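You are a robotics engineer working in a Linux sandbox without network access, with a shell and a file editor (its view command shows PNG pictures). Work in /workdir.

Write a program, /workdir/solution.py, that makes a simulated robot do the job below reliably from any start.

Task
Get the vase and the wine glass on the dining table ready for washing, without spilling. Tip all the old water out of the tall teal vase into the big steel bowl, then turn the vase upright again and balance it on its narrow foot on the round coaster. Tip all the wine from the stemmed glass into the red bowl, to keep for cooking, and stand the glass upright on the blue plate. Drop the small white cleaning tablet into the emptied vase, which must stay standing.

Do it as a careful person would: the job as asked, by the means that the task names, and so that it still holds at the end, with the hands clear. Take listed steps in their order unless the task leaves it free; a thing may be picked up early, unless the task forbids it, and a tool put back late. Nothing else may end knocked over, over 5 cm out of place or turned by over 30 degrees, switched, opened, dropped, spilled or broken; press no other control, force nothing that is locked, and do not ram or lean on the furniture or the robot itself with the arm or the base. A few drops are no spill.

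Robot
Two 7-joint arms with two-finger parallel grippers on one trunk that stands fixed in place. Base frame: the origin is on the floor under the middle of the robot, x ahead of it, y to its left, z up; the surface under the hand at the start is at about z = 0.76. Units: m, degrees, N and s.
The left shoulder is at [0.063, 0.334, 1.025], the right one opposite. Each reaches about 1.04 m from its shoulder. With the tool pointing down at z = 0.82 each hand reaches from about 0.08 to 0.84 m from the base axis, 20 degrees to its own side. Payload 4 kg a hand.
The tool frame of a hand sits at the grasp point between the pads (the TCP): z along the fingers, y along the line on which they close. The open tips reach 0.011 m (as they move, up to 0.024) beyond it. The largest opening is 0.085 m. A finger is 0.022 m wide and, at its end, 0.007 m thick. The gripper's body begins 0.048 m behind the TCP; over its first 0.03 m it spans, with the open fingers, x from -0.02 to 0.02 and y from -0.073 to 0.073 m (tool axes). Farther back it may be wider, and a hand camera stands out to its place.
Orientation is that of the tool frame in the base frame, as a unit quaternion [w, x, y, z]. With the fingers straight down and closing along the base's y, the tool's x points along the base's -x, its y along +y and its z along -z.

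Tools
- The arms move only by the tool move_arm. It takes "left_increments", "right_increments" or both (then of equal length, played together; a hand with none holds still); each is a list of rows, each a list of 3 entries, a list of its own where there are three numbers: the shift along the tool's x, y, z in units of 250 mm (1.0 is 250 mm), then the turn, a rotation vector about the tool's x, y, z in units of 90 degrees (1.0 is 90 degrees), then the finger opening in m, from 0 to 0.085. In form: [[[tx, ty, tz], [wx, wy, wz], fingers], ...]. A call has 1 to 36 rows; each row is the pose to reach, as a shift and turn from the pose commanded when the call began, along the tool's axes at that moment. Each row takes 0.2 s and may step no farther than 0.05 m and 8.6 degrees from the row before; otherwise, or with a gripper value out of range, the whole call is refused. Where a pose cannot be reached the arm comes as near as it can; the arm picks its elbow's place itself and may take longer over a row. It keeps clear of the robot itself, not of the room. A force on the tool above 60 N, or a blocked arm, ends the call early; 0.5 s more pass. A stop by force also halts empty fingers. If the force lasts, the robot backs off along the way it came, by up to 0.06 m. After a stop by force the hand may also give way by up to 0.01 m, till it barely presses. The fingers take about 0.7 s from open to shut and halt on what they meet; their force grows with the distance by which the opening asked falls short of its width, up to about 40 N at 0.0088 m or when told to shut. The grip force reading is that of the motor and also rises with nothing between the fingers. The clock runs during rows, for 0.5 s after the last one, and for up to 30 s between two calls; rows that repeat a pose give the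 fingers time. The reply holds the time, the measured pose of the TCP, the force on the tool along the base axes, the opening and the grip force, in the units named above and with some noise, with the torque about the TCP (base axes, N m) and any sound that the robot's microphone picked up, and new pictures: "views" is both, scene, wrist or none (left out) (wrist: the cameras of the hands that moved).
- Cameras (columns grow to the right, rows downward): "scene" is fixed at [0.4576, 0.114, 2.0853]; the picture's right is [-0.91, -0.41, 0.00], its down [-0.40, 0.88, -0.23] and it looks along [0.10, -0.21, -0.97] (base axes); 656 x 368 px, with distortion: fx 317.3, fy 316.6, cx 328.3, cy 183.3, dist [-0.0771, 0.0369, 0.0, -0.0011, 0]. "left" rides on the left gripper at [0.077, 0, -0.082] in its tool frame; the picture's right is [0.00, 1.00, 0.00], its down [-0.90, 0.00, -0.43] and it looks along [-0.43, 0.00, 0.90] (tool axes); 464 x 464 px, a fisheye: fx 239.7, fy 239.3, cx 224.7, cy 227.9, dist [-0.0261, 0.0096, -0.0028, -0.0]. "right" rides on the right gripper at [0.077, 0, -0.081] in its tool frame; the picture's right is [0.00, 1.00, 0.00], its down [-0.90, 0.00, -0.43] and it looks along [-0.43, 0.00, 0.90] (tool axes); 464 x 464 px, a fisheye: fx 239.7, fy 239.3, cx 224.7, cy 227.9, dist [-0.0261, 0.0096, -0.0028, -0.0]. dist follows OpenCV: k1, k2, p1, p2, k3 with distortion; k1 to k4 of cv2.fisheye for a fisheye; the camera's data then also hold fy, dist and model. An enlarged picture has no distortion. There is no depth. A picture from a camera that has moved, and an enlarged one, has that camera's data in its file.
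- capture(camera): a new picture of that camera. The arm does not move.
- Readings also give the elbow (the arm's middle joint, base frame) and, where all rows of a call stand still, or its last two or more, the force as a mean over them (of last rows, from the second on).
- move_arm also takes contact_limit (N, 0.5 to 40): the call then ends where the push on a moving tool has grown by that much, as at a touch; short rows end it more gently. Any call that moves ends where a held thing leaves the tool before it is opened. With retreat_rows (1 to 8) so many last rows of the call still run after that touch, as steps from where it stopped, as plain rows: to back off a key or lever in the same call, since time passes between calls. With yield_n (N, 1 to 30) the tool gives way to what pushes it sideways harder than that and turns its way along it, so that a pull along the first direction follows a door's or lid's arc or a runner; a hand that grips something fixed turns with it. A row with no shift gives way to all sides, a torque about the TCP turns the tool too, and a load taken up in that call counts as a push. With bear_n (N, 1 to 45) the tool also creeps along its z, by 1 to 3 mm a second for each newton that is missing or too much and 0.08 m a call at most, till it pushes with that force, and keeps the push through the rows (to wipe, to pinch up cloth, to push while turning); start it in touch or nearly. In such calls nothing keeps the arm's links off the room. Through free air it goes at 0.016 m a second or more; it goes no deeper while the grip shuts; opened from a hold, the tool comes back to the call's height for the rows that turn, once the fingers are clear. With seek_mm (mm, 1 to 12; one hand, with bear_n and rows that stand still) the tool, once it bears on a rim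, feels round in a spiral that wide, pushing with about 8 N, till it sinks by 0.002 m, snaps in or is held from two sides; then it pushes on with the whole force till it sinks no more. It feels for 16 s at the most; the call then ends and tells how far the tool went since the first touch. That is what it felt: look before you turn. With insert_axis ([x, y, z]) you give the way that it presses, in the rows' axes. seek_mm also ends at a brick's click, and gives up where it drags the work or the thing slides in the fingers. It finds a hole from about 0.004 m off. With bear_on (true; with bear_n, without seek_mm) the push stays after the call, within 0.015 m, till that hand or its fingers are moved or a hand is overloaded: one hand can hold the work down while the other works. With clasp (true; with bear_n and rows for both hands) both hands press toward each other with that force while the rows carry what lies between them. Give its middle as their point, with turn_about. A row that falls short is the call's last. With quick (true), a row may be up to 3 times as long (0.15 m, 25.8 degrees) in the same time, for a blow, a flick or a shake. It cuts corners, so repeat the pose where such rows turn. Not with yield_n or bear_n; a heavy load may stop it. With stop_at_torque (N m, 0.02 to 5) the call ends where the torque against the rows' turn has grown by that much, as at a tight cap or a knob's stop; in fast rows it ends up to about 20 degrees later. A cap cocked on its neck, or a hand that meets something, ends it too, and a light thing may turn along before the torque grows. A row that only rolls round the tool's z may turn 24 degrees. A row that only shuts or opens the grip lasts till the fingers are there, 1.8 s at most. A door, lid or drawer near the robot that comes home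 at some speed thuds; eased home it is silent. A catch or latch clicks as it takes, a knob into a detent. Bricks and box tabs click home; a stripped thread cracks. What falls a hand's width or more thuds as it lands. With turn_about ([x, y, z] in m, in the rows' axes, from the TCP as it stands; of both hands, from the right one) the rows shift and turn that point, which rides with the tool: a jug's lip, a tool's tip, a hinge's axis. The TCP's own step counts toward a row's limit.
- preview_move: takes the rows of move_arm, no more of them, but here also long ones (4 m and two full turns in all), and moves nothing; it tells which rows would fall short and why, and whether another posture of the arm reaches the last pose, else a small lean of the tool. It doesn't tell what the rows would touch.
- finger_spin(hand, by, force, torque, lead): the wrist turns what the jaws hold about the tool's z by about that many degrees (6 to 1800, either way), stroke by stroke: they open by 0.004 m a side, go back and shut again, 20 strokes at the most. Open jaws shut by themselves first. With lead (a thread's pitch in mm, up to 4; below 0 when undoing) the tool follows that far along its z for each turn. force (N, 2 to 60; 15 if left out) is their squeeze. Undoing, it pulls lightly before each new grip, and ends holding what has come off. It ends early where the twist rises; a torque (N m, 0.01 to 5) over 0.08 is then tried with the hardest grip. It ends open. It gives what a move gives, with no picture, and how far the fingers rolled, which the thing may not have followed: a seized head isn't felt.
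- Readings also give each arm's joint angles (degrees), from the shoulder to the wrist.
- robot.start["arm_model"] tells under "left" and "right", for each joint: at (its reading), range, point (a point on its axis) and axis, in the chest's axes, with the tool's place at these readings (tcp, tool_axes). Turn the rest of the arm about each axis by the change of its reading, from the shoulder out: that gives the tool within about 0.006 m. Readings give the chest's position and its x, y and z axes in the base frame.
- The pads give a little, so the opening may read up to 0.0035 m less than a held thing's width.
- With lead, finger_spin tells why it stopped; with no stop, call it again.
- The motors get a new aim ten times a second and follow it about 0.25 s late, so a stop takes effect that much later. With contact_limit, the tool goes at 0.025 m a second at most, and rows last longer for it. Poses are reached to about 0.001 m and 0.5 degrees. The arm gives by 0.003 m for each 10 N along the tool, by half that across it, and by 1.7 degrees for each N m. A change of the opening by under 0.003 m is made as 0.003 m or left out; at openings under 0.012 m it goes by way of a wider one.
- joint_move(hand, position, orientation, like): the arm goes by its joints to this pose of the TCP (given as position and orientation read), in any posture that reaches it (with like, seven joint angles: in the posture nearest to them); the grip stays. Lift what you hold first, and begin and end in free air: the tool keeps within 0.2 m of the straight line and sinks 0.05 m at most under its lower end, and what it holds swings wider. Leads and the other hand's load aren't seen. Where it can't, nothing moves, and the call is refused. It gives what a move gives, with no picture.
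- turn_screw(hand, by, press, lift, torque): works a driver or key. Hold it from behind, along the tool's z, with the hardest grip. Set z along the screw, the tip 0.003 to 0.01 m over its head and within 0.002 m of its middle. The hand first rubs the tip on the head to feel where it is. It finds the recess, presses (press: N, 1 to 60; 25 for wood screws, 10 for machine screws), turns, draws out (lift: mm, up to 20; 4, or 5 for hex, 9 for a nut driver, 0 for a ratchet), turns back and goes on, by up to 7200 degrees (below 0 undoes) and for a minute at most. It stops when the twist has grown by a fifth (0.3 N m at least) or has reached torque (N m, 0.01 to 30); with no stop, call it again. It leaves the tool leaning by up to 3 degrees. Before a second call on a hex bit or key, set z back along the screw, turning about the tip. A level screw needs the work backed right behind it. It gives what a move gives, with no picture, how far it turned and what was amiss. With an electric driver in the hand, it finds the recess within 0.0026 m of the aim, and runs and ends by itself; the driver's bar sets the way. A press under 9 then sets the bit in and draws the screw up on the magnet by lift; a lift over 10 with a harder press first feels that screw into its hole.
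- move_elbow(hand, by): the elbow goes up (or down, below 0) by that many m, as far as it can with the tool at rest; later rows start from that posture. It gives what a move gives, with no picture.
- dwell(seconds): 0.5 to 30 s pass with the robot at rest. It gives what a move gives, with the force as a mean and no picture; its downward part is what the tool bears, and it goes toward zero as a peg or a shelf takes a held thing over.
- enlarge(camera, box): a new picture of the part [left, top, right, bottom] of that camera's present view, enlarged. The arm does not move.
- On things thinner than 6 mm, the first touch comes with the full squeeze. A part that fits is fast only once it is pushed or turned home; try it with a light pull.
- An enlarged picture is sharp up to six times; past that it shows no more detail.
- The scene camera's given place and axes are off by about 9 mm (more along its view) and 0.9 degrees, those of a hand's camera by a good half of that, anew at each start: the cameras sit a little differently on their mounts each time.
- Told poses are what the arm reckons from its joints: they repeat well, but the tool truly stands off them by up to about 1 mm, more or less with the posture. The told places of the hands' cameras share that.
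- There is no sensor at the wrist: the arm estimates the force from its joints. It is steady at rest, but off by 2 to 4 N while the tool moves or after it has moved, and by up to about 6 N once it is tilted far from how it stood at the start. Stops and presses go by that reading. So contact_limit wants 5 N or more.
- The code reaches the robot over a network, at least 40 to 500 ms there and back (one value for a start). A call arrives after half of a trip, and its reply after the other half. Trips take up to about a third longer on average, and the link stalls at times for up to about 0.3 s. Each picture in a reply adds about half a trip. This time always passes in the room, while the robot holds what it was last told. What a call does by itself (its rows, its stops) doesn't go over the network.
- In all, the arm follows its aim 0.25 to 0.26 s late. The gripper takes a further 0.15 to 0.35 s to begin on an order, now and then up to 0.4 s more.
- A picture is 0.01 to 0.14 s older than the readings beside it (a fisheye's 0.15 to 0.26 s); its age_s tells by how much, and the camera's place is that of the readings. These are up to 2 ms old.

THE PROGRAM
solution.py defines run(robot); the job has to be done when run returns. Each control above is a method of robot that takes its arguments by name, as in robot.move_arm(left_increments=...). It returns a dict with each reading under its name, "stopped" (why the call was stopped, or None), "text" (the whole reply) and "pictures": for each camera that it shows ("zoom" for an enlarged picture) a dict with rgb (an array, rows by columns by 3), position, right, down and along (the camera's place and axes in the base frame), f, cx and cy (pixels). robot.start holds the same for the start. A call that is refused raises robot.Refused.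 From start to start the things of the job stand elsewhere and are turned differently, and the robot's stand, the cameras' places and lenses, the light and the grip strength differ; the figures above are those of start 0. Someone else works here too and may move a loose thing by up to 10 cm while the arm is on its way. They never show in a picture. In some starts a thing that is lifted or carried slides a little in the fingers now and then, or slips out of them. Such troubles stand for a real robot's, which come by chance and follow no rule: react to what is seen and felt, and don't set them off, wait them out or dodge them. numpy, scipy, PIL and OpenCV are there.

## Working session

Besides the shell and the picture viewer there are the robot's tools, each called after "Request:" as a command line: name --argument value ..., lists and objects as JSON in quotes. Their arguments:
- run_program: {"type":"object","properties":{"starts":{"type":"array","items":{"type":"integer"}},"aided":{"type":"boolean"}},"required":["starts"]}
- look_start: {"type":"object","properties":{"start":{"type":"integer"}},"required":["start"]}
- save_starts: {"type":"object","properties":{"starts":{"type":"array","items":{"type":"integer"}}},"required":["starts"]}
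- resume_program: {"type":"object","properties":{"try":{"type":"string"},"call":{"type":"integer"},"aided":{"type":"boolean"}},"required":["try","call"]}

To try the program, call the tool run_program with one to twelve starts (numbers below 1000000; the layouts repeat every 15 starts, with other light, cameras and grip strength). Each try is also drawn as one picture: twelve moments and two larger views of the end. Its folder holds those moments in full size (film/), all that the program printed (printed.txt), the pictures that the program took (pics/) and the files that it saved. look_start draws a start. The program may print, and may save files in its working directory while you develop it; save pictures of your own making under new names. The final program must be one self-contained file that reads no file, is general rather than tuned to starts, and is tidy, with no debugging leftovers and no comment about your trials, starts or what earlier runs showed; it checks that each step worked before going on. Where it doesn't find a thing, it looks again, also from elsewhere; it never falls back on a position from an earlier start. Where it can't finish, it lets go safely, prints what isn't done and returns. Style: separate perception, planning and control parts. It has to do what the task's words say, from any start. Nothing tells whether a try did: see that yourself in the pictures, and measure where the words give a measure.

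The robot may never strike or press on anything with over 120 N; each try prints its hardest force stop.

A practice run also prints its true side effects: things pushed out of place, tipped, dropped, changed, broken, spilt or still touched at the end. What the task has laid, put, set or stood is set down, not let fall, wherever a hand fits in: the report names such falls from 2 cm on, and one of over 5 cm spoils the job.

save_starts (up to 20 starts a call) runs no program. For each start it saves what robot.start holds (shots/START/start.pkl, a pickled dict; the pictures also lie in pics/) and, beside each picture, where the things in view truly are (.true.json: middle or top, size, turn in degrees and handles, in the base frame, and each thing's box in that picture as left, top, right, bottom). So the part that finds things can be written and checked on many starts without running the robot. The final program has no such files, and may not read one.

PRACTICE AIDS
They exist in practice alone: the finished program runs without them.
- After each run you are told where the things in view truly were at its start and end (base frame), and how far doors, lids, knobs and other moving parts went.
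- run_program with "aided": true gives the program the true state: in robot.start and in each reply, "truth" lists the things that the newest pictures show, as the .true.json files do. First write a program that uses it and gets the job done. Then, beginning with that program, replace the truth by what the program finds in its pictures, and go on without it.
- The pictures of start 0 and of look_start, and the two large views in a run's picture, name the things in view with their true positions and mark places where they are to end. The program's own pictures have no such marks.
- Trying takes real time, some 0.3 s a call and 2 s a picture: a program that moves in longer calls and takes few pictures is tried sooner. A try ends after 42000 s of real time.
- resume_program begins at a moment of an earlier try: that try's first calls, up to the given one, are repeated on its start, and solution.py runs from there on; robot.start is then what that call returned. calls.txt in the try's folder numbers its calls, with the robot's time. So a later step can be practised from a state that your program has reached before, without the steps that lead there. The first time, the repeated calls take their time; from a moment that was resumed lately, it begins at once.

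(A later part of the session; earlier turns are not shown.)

View /workdir/dev/s1.png

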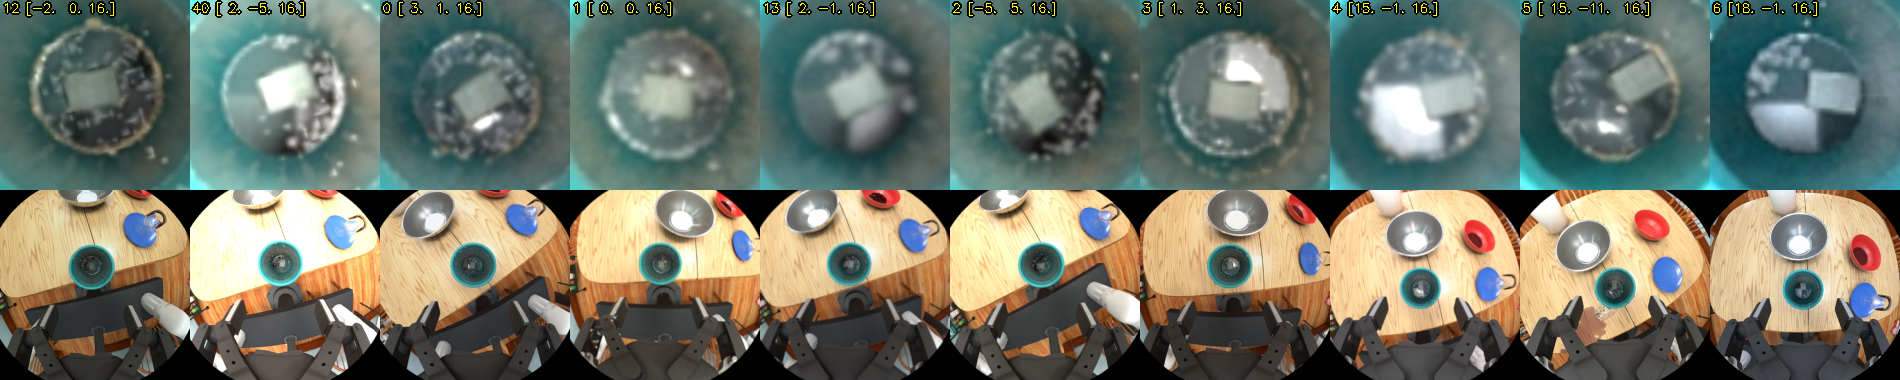

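```bash
cd /workdir && wc -l src/*.py dev/*.py && cat src/a_common.py
```

```text
   131 src/a_common.py
   359 src/b_perception.py
   107 src/c_kin.py
   361 src/d_plan.py
   120 src/e_rig.py
   308 src/f_job.py
    45 dev/base.py
     8 dev/calcheck.py
    34 dev/cam.py
    26 dev/e1.py
    43 dev/e2.py
    29 dev/e3.py
    23 dev/e4.py
    38 dev/e5.py
    14 dev/e6.py
    41 dev/e7.py
    12 dev/e8.py
    19 dev/e9.py
     9 dev/ev1.py
    10 dev/ev1b.py
    14 dev/ev1c.py
    10 dev/ev1d.py
    15 dev/ev2.py
    13 dev/ev2b.py
    14 dev/ev3.py
     6 dev/ev3b.py
    13 dev/ev4.py
    12 dev/fing.py
    24 dev/fito.py
    27 dev/kin.py
     8 dev/lay.py
    39 dev/load.py
    64 dev/log.py
   131 dev/mock.py
    12 dev/mont.py
     1 dev/notruth.py
    24 dev/overlay.py
    17 dev/plancheck.py
     7 dev/sup.py
     1 dev/truth.py
  2189 total
"""Empties a vase and a wine glass into their bowls, stands them on a coaster and a plate, and
drops a cleaning tablet into the vase.

The file has four parts: shared geometry, perception, planning and control; run() is at the end.
Poses are 4 x 4 matrices in the base frame. Lengths are in metres and angles in degrees.
"""
import itertools
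from dataclasses import dataclass
from functools import partial

import cv2
import numpy as np
from scipy import ndimage, optimize
from scipy.spatial.transform import Rotation

# ======================================================================================
# Shared geometry
# ======================================================================================

TABLE_Z = 0.76
HANDS = ("left", "right")
CAMERAS = (*HANDS, "scene")
OPEN = 0.085
WRIST_BACK = 0.31
FINGER_HALF_WIDTH = 0.011


@dataclass(frozen=True)
class Shape:
    """A round thing: (height, radius) pairs from foot to rim, and how high it holds what is on it."""
    name: str
    outline: tuple
    floor: float = 0.0

    @property
    def height(self):
        return self.outline[-1][0]

    @property
    def rim(self):
        return self.outline[-1][1]

    @property
    def widest(self):
        return max(radius for _, radius in self.outline)

    def radius(self, height):
        return np.interp(height, *zip(*self.outline))


VASE = Shape("vase", ((0, 0.041), (0.12, 0.054), (0.17, 0.0585), (0.2, 0.0565), (0.262, 0.0385),
                      (0.275, 0.037), (0.289, 0.0392)))
GLASS = Shape("wine glass", ((0, 0.033), (0.008, 0.005), (0.078, 0.005), (0.093, 0.022),
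                             (0.125, 0.036), (0.189, 0.03)))
STEEL_BOWL = Shape("steel bowl", ((0, 0.055), (0.05, 0.105), (0.122, 0.127), (0.123, 0.127)))
RED_BOWL = Shape("red bowl", ((0, 0.05), (0.035, 0.086), (0.09, 0.1035)))
PLATE = Shape("blue plate", ((0, 0.06), (0.024, 0.0995)), floor=0.005)
COASTER = Shape("coaster", ((0, 0.048), (0.006, 0.048)), floor=0.007)
TABLET = Shape("tablet", ((0, 0.022), (0.016, 0.022)))
TABLET_SIZE = (0.036, 0.026, 0.016)
THINGS = (STEEL_BOWL, RED_BOWL, PLATE, COASTER, VASE, GLASS, TABLET)


def other(hand):
    return HANDS[1 - HANDS.index(hand)]


def outward(hand):
    """The sign of y on that hand's side of the robot."""
    return 1 if hand == "left" else -1


def shift(x=0.0, y=0.0, z=0.0):
    """A translation; arrays give a batch of them."""
    offset = np.stack(np.broadcast_arrays(x, y, z), -1)
    pose = np.tile(np.eye(4), offset.shape[:-1] + (1, 1))
    pose[..., :3, 3] = offset
    return pose


def turn(axis, angle):
    """A rotation about "x", "y" or "z"; an array of angles gives a batch of them."""
    angle = np.radians(angle)
    i, j = {"x": (1, 2), "y": (2, 0), "z": (0, 1)}[axis]
    pose = np.tile(np.eye(4), np.shape(angle) + (1, 1))
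    pose[..., i, i] = pose[..., j, j] = np.cos(angle)
    pose[..., j, i] = np.sin(angle)
    pose[..., i, j] = -np.sin(angle)
    return pose


def heading(x, y, z, yaw, pitch=0.0):
    """The tool with its camera on top, pointing along yaw and dipped by pitch below level."""
    return shift(x, y, z) @ turn("z", yaw) @ turn("y", 90 + np.asarray(pitch)) @ turn("z", 180)


def transform(pose, points):
    """Points (n, 3) given in the frame of each pose, in the base frame."""
    return np.asarray(points) @ np.swapaxes(pose[..., :3, :3], -1, -2) + pose[..., None, :3, 3]


def rotation_between(a, b):
    """The rotation vector (degrees, in a's axes) that turns pose a into pose b."""
    return Rotation.from_matrix(a[:3, :3].T @ b[:3, :3]).as_rotvec(degrees=True)


def pose_gap(a, b):
    return np.linalg.norm(a[:3, 3] - b[:3, 3]), np.linalg.norm(rotation_between(a, b))


def blend(a, b, share):
    pose = a + (b - a) * share
    step = Rotation.from_rotvec(rotation_between(a, b) * share, degrees=True)
    pose[:3, :3] = a[:3, :3] @ step.as_matrix()
    return pose


def tool_pose(readings, hand):
    pose = shift(*readings[f"{hand}_position"])
    pose[:3, :3] = Rotation.from_quat(np.roll(readings[f"{hand}_orientation"], -1)).as_matrix()
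    return pose


def grid(*choices):
    """Every combination of the choices, as one array for each of them."""
    return [values.ravel() for values in np.meshgrid(*choices, indexing="ij")]


class Failed(Exception):
    """A step did not work."""
```

```bash
cd /workdir && cat src/b_perception.py
```

```text
# ======================================================================================
# Perception
# ======================================================================================

# The part of the table within reach, as the ranges of x and y.
AREA = ((0.22, 1.12), (-0.8, 0.64))
GRAIN_PIXEL = 0.002
PATCH = 22
CONTOUR_POINTS = 48
PEAKS = 4
GLIMPSE = 0.06
CLEAR_SIGHT = 0.2
# How far each camera may sit from where it is said to: three shifts, then three turns.
MOUNT_SPREAD = np.repeat([(0.004, 0.4), (0.004, 0.4), (0.012, 0.7)], 3, axis=1)


class View:
    """One picture and the camera that took it."""

    def __init__(self, camera, picture, mounts):
        self.camera, self.picture, self.mounts = camera, picture, mounts
        self.told_pose = shift(*picture["position"])
        self.told_pose[:3, :3] = np.transpose([picture[axis] for axis in ("right", "down", "along")])
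        self.planes = cv2.split(np.asarray(picture["rgb"], np.float32))

    @property
    def pose(self):
        return self.told_pose @ self.mounts[self.camera]

    def project(self, points):
        """The columns and rows at which points (..., 3) appear; far outside where the lens can't see."""
        pose, lens = self.pose.astype(np.float32), self.picture
        x, y, z = np.moveaxis((points.astype(np.float32) - pose[:3, 3]) @ pose[:3, :3], -1, 0)
        radius = np.hypot(x, y) + 1e-9
        angle = np.arctan2(radius, z)
        k = [float(term) for term in lens["dist"]]
        if lens["model"] == "fisheye":
            seen, square = angle < 1.04, angle ** 2
            scale = angle / radius * (1 + square * (k[0] + square * (k[1] + square * (k[2] + square * k[3]))))
            u, v = x * scale, y * scale
        else:
            seen = angle < 1.0
            x, y = x / np.maximum(z, 0.1), y / np.maximum(z, 0.1)
            square = x * x + y * y
            scale = 1 + square * (k[0] + square * (k[1] + square * k[4])) + 2 * (k[2] * y + k[3] * x)
            u, v = x * scale + k[3] * square, y * scale + k[2] * square
        return (np.where(seen, lens["f"] * u + lens["cx"], -999).astype(np.float32),
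                np.where(seen, lens["fy"] * v + lens["cy"], -999).astype(np.float32))

    def on_table(self, rays):
        """Where rays, given in the camera's frame, meet the table."""
        eye, rays = self.pose[:3, 3], rays @ self.pose[:3, :3].T
        return eye[:2] + rays[:, :2] * (TABLE_Z - eye[2]) / rays[:, 2:]

    def sample(self, spots):
        """Red, green and blue at the spots (columns, rows); NaN outside the picture."""
        return np.array([cv2.remap(plane, *spots, cv2.INTER_LINEAR, borderValue=np.nan) for plane in self.planes])


def nudge(change):
    """The pose for a small change: three shifts, then three turns."""
    x, y, z, roll, pitch, yaw = np.moveaxis(change, -1, 0)
    return shift(x, y, z) @ turn("z", yaw) @ turn("y", pitch) @ turn("x", roll)


def table_points(columns, rows):
    """The places on the table of pixels of a picture of its grain."""
    x, y = AREA[0][0] + GRAIN_PIXEL * columns, AREA[1][0] + GRAIN_PIXEL * rows
    return np.stack(np.broadcast_arrays(x, y, TABLE_Z), -1)


def grain(view):
    """The table's wood grain as if seen from straight above, and where the view shows it."""
    columns, rows = (np.arange((high - low) / GRAIN_PIXEL) for low, high in AREA)
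    red, green, blue = np.nan_to_num(view.sample(view.project(table_points(columns, rows[:, None]))))
    wood = (red > 110) & (green > 0.72 * red) & (green < 1.05 * red) & (blue < 0.97 * green)
    wood = cv2.erode(cv2.medianBlur(wood.astype(np.uint8), 9), np.ones((7, 7))).astype(np.float32)
    shade = np.log(blue + green + 20) * wood
    detail = shade - wood * cv2.GaussianBlur(shade, (0, 0), 5) / (cv2.GaussianBlur(wood, (0, 0), 5) + 1e-6)
    return cv2.GaussianBlur(np.tanh(15 * detail), (0, 0), 1), cv2.blur(wood, (2 * PATCH, 2 * PATCH)) > 0.85


def match_grain(first, second, reach):
    """Pairs (n, 2, 3) of table places at which two pictures of the grain show the same patch."""
    pairs, border = [], PATCH + reach
    usable = (first[1] & second[1])[border:-border:PATCH, border:-border:PATCH]
    for row, column in border + PATCH * np.argwhere(usable):
        fit = cv2.matchTemplate(second[0][row - border:row + border, column - border:column + border],
                                first[0][row - PATCH:row + PATCH, column - PATCH:column + PATCH],
                                cv2.TM_CCOEFF_NORMED)
        i, j = np.unravel_index(fit.argmax(), fit.shape)
        if fit[i, j] > 0.55 and 0 < min(i, j) and max(i, j) < 2 * reach:
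            down, right = ((c - a) / (4 * b - 2 * a - 2 * c + 1e-9)
                           for a, b, c in (fit[i - 1:i + 2, j], fit[i, j - 1:j + 2]))
            pairs.append([(column, row), (column + j + right - reach, row + i + down - reach)])
    return table_points(*np.moveaxis(np.reshape(pairs, (-1, 2, 2)), -1, 0))


def pad_rays(views, lens):
    """Where a hand's camera sees the edges of its open pads, in its own frame."""
    spans = OPEN / 2 + np.arange(-0.008, 0.008, 0.0002)
    points = np.stack(np.broadcast_arrays(-FINGER_HALF_WIDTH, [spans, -spans], -0.012), -1)
    points = transform(np.linalg.inv(lens @ views[0].mounts[views[0].camera]), points)
    brightness = sum(view.sample(view.project(transform(view.pose, points))).sum(0) for view in views)
    return points[(0, 1), ndimage.gaussian_filter1d(brightness, 3, order=1).argmin(1)]


def ramp(value, low, high):
    return np.clip((value - low) / (high - low), 0, 1)


def teal(red, green, blue):
    return ramp((green - red - np.maximum(0, blue - green)) / (green + 20), 0.02, 0.35)


def scarlet(red, green, blue):
    return ramp((red - green - 2 * np.maximum(0, green - blue)) / (red + 20), 0.05, 0.4)


def cobalt(red, green, blue):
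    return ramp((blue - np.maximum(red, green)) / (blue + 20), 0.0, 0.15)


def grey(red, green, blue):
    return ramp(np.maximum(abs(red - blue), abs(green - blue)) / (red + 20), 0.3, 0.15)


def wooden(red, green, blue):
    return ramp(red, 50, 80) * ramp(green / (red + 1), 0.56, 0.64) * ramp(red - blue, -5, 10)


# Each of these tells, up to 1, how much four colours across a contour look like a thing's edge.

def colour_edge(colour, deep, inside, outside, beyond):
    return np.maximum(0, colour(*inside) - colour(*outside))


def steel_edge(deep, inside, outside, beyond):
    warmer = 2 * (outside[0] - inside[0]) - (outside[2] - inside[2])
    return ramp(warmer, 10, 70) * grey(*inside) * grey(*deep) * wooden(*outside)


def coaster_edge(deep, inside, outside, beyond):
    steps = np.diff(np.log([green + blue + 10 for _, green, blue in (deep, inside, outside, beyond)]), axis=0)
    shadow = np.clip((steps[0] + steps[2]) / 2, 0, None)
    return np.clip((steps[1] - shadow) / 0.12, -0.5, 1) * wooden(*inside) * wooden(*outside) * (1 - grey(*deep))


def glass_edge(deep, inside, outside, beyond):
    contrasts = np.array([(b - a) / (a + b + 40) for a, b in ((inside, outside), (outside, beyond))])
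    edge, clutter = ramp((0.7 * abs(contrasts) + 0.3 * contrasts).mean(1), 0.03, 0.22)
    return edge - 0.8 * clutter


def tablet_edge(deep, inside, outside, beyond):
    paleness = np.array([blue / (red + 1) for red, _, blue in (inside, outside, beyond)])
    edge, glare = ramp(-np.diff(paleness, axis=0), 0.02, 0.16)
    return (edge - 0.8 * glare) * grey(*inside) * ramp(inside[1] / (outside[1] + 1), 0.6, 0.8) * wooden(*outside)


def round_contour(outline, eyes):
    """Loops of points along the silhouette of a round thing, for eyes (n, 3) in its frame.

    Either half runs up the wall where the sight grazes it, and along a circle at each bend.
    """
    heights, radii = np.float32(outline).T
    x, y, z = eyes.T[..., None]
    away, slopes = np.hypot(x, y) + 1e-6, np.diff(radii) / np.diff(heights)
    grazing = np.arccos(np.clip((radii[1:] + slopes * (z - heights[1:])) / away, -1, 1))
    angles = np.hstack([0 * x, grazing.repeat(2, 1), 0 * x + np.pi])
    heights, radii = heights.repeat(2), radii.repeat(2)
    lengths = (radii[1:] * np.maximum(0, np.diff(angles)) + 1e-7
               + np.diff(heights) * abs(np.sin(angles[:, 1:])) * away / np.hypot(away, z - heights[1:]))
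    ends = lengths.cumsum(1)
    marks = ends[:, -1:] * np.linspace(0, 1, CONTOUR_POINTS + 1, dtype=np.float32)[1::2]
    rows, piece = np.arange(len(eyes))[:, None], (marks[..., None] > ends[:, None]).sum(-1)
    rest = (ends[rows, piece] - marks) / lengths[rows, piece]
    height, radius, angle = (
        rest * values[rows, piece] + (1 - rest) * values[rows, piece + 1]
        for values in np.broadcast_arrays(heights, radii, angles))
    height, radius = np.hstack([height, height[:, ::-1]]), np.hstack([radius, radius[:, ::-1]])
    angle = np.arctan2(y, x) + np.hstack([angle, -angle[:, ::-1]])
    return np.stack([radius * np.cos(angle), radius * np.sin(angle), height], -1)


def box_contour(size, eyes):
    """The same for a box: along the lower edges of the sides that show, else the upper ones."""
    corners = np.float32([(1, 1), (-1, 1), (-1, -1), (1, -1), (1, 1)]) * size[:2] / 2
    along = np.linspace(corners[:-1], corners[1:], CONTOUR_POINTS // 4 + 1, axis=1)[:, 1::2]
    middles = along.mean(1, keepdims=True).repeat(along.shape[1], 1).reshape(-1, 2)
    height = size[2] * np.where(eyes[:, :2] @ middles.T < (middles ** 2).sum(1), 0.95, 0.25)
    return np.stack(np.broadcast_arrays(*along.reshape(-1, 2).T, height), -1).astype(np.float32)


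@dataclass(frozen=True)
class Looks:
    """How a thing is told in a picture.

    step is that of a search for it, noise the support that a view gives by chance, and inertia
    the factor by which a new place must beat the known one.
    """
    contour: object
    edge: object
    step: float = 0.016
    noise: float = 0.02
    inertia: float = 1.15


LOOKS = {
    STEEL_BOWL: Looks(partial(round_contour, STEEL_BOWL.outline[2:]), steel_edge, inertia=1.4),
    RED_BOWL: Looks(partial(round_contour, RED_BOWL.outline), partial(colour_edge, scarlet), inertia=1.4),
    PLATE: Looks(partial(round_contour, PLATE.outline), partial(colour_edge, cobalt), inertia=1.4),
    COASTER: Looks(partial(round_contour, COASTER.outline), coaster_edge, step=0.008, noise=0.06, inertia=2),
    VASE: Looks(partial(round_contour, VASE.outline), partial(colour_edge, teal)),
    GLASS: Looks(partial(round_contour, GLASS.outline[2:]), glass_edge, step=0.006, noise=0.06),
    TABLET: Looks(partial(box_contour, TABLET_SIZE), tablet_edge, step=0.008, noise=0.08),
}


def agreement(view, shape, poses, slack, pixels):
    """How well a view bears out each pose: about 1 where it shows the whole contour.

    Colours are compared across the contour, by slack (m) and some pixels to either side of it.
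    """
    poses = poses.astype(np.float32)
    eyes = ((view.pose[:3, 3] - poses[:, None, :3, 3]) @ poses[:, :3, :3])[:, 0].astype(np.float32)
    points = LOOKS[shape].contour(eyes)
    spots = np.array(view.project(transform(poses, points)))
    across = (np.roll(spots, -1, -1) - np.roll(spots, 1, -1))[::-1] * np.float32([[[-1]], [[1]]])
    area = abs((across * (spots - spots.mean(-1, keepdims=True))).sum((0, 2))) / 4
    reach = np.hypot(pixels, slack * view.picture["f"] / np.linalg.norm(points - eyes[:, None], axis=-1))
    across *= reach / (np.hypot(*across) + 1e-6)
    edges = LOOKS[shape].edge(*(view.sample(spots + side * across) for side in (-3, -1, 1, 3)))
    return np.nan_to_num(edges).mean(1).clip(0) ** 2 * ramp(area, 0, 100)


def support(views, shape, poses, slack=0.002):
    """How sure the views make it that the thing is at each pose."""
    batches = np.array_split(poses, 1 + len(poses) // 1000)
    return np.concatenate([sum(agreement(view, shape, batch, slack, 2.0) for view in views) for batch in batches])


def fit(views, shape, poses, slack=0.0005, evenly=False):
    """How exactly each of some neighbouring poses fits the views; near ones count most."""
    middle = transform(poses[0], [(0, 0, shape.height / 2)])
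    return sum(agreement(view, shape, poses, slack, 1.0) / np.sum((view.pose[:3, 3] - middle) ** 2) ** (POW if evenly else 1) for view in views)


def settled(shape, poses, places):
    """The poses put on whatever lies under them, and which of them leave the other things room."""
    poses, free = poses.copy(), np.ones(len(poses), bool)
    poses[:, 2, 3] = TABLE_Z
    for thing, place in places.items():
        distance = np.linalg.norm(poses[:, :2, 3] - place[:2, 3], axis=1)
        if thing.floor and not shape.floor and shape.widest < 0.1:
            poses[distance < thing.rim, 2, 3] += thing.floor
        elif thing is not shape and (thing.widest > 0.09 or thing is VASE and not shape.floor):
            free &= distance > 0.8 * (thing.radius(shape.height) + shape.radius(thing.height))
    return poses, free


def search(views, shape, places):
    """The few places on the table that look most like the thing."""
    step = LOOKS[shape].step
    x, y = grid(*(np.arange(low, high, step) for low, high in AREA))
    if shape in places:
        near = np.hypot(x - places[shape][0, 3], y - places[shape][1, 3]) < 0.14
        x, y = x[near], y[near]
    poses, free = settled(shape, shift(x, y), places)
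    scores, peaks = support(views, shape, poses, 0.8 * step) * free, []
    for _ in range(PEAKS):
        peaks.append(scores.argmax())
        scores[np.hypot(x - x[peaks[-1]], y - y[peaks[-1]]) < 0.03] = 0
    return list(poses[peaks])


def refine(views, shape, pose, places):
    """The best fit near a pose."""
    x, y, yaw = grid(*[(0, -1, 1, -2, 2)] * 2, (0, -1, 1, -2, 2, 3) if shape is TABLET else (0,))
    for step in np.geomspace(LOOKS[shape].step / 3, 0.0004, 6):
        poses = settled(shape, shift(step * x, step * y) @ pose @ turn("z", 11000 * step * yaw), places)[0]
        pose = poses[fit(views, shape, poses, step).argmax()]
    return pose


class Eyes:
    """Takes pictures and finds the things in them."""

    def __init__(self, robot):
        self.robot = robot
        self.mounts = {camera: np.eye(4) for camera in CAMERAS}
        self.lenses = {view.camera: np.linalg.inv(tool_pose(robot.start, view.camera)) @ view.pose
                       for view in self.views_of(robot.start) if view.camera in HANDS}

    def views_of(self, reply):
        return [View(camera, picture, self.mounts) for camera, picture in reply["pictures"].items()]

    def capture(self, cameras):
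        return [view for camera in cameras for view in self.views_of(self.robot.capture(camera=camera))]

    def calibrate(self, views):
        """Finds the cameras' true mounts.

        With them all views agree on where the grain lies, and the pads stand evenly about the tool.
        """
        for reach, pad_tolerance in ((20, 0.01), (4, 0.0001)):
            grains, sightings = [grain(view) for view in views], []
            for (a, first), (b, second) in itertools.combinations(zip(views, grains), 2):
                pairs = match_grain(first, second, reach)
                sightings.append([(view, transform(np.linalg.inv(view.pose), pairs[:, side]))
                                  for side, view in enumerate((a, b))])
            pads = {hand: pad_rays([view for view in views if view.camera == hand], lens)
                    for hand, lens in self.lenses.items()}

            def misfits(shares):
                self.mounts.update(zip(CAMERAS, nudge(shares.reshape(3, 6) * MOUNT_SPREAD)))
                gaps = np.concatenate([a.on_table(first) - b.on_table(second)
                                       for (a, first), (b, second) in sightings]).ravel() / 0.002
                uneven = [transform(self.lenses[hand] @ self.mounts[hand], rays)[:, 1].mean() / pad_tolerance
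                          for hand, rays in pads.items()]
                return np.concatenate([gaps / (1 + (3 * gaps / reach) ** 2) ** 0.35, uneven, shares])

            misfits(optimize.least_squares(misfits, np.zeros(18), ftol=1e-5).x)

    def find(self, shape, views, places):
        """Where the views show the thing standing, or None if they leave that open.

        A glimpse is enough to confirm the place where it was; a new place needs a clear sight.
        """
        looks, known = LOOKS[shape], places.get(shape, np.eye(4))
        poses = np.array([known] + [refine(views, shape, pose, places)
                                    for pose in (known, *search(views, shape, places))])
        jumps = np.linalg.norm((poses - known)[:, :2, 3], axis=1) > 0.015
        scores = support(views, shape, poses) - jumps * looks.noise * len(views)
        if jumps[scores.argmax()]:
            return poses[scores.argmax()] if scores.max() > CLEAR_SIGHT else None
        if scores.max() < GLIMPSE + looks.noise:
            return None
        fits = fit(views, shape, poses[~jumps])
        return poses[~jumps][fits.argmax()] if fits.max() > looks.inertia * fits[0] else known

    def track(self, shape, views, guess, tool):
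        """The pose of a held vessel, which may have slid and swivelled between the pads, or None."""
        def poses(changes):
            slide, pitch, roll = changes.T
            return tool @ turn("y", pitch) @ turn("z", roll) @ np.linalg.inv(tool) @ guess @ shift(z=slide)

        def likelihood(changes):
            return 1 - 0.1 * np.tanh(np.linalg.norm(changes / (0.01, 4, 3), axis=1))

        changes = np.transpose(grid(np.arange(-0.04, 0.018, 0.004), np.arange(-24, 25, 2), 0))
        change = changes[(support(views, shape, poses(changes), 0.003) * likelihood(changes)).argmax()]
        for scale in np.geomspace(1, 0.1, 5):
            changes = change + scale * np.transpose(grid(*[np.arange(-2, 3)] * 3)) * (0.0015, 1, 0.7)
            change = changes[(fit(views, shape, poses(changes), 0.001 + 0.002 * scale, True) * likelihood(changes)).argmax()]
        pose = poses(change)
        return pose if support(views, shape, pose[None])[0] > GLIMPSE + LOOKS[shape].noise else None
```

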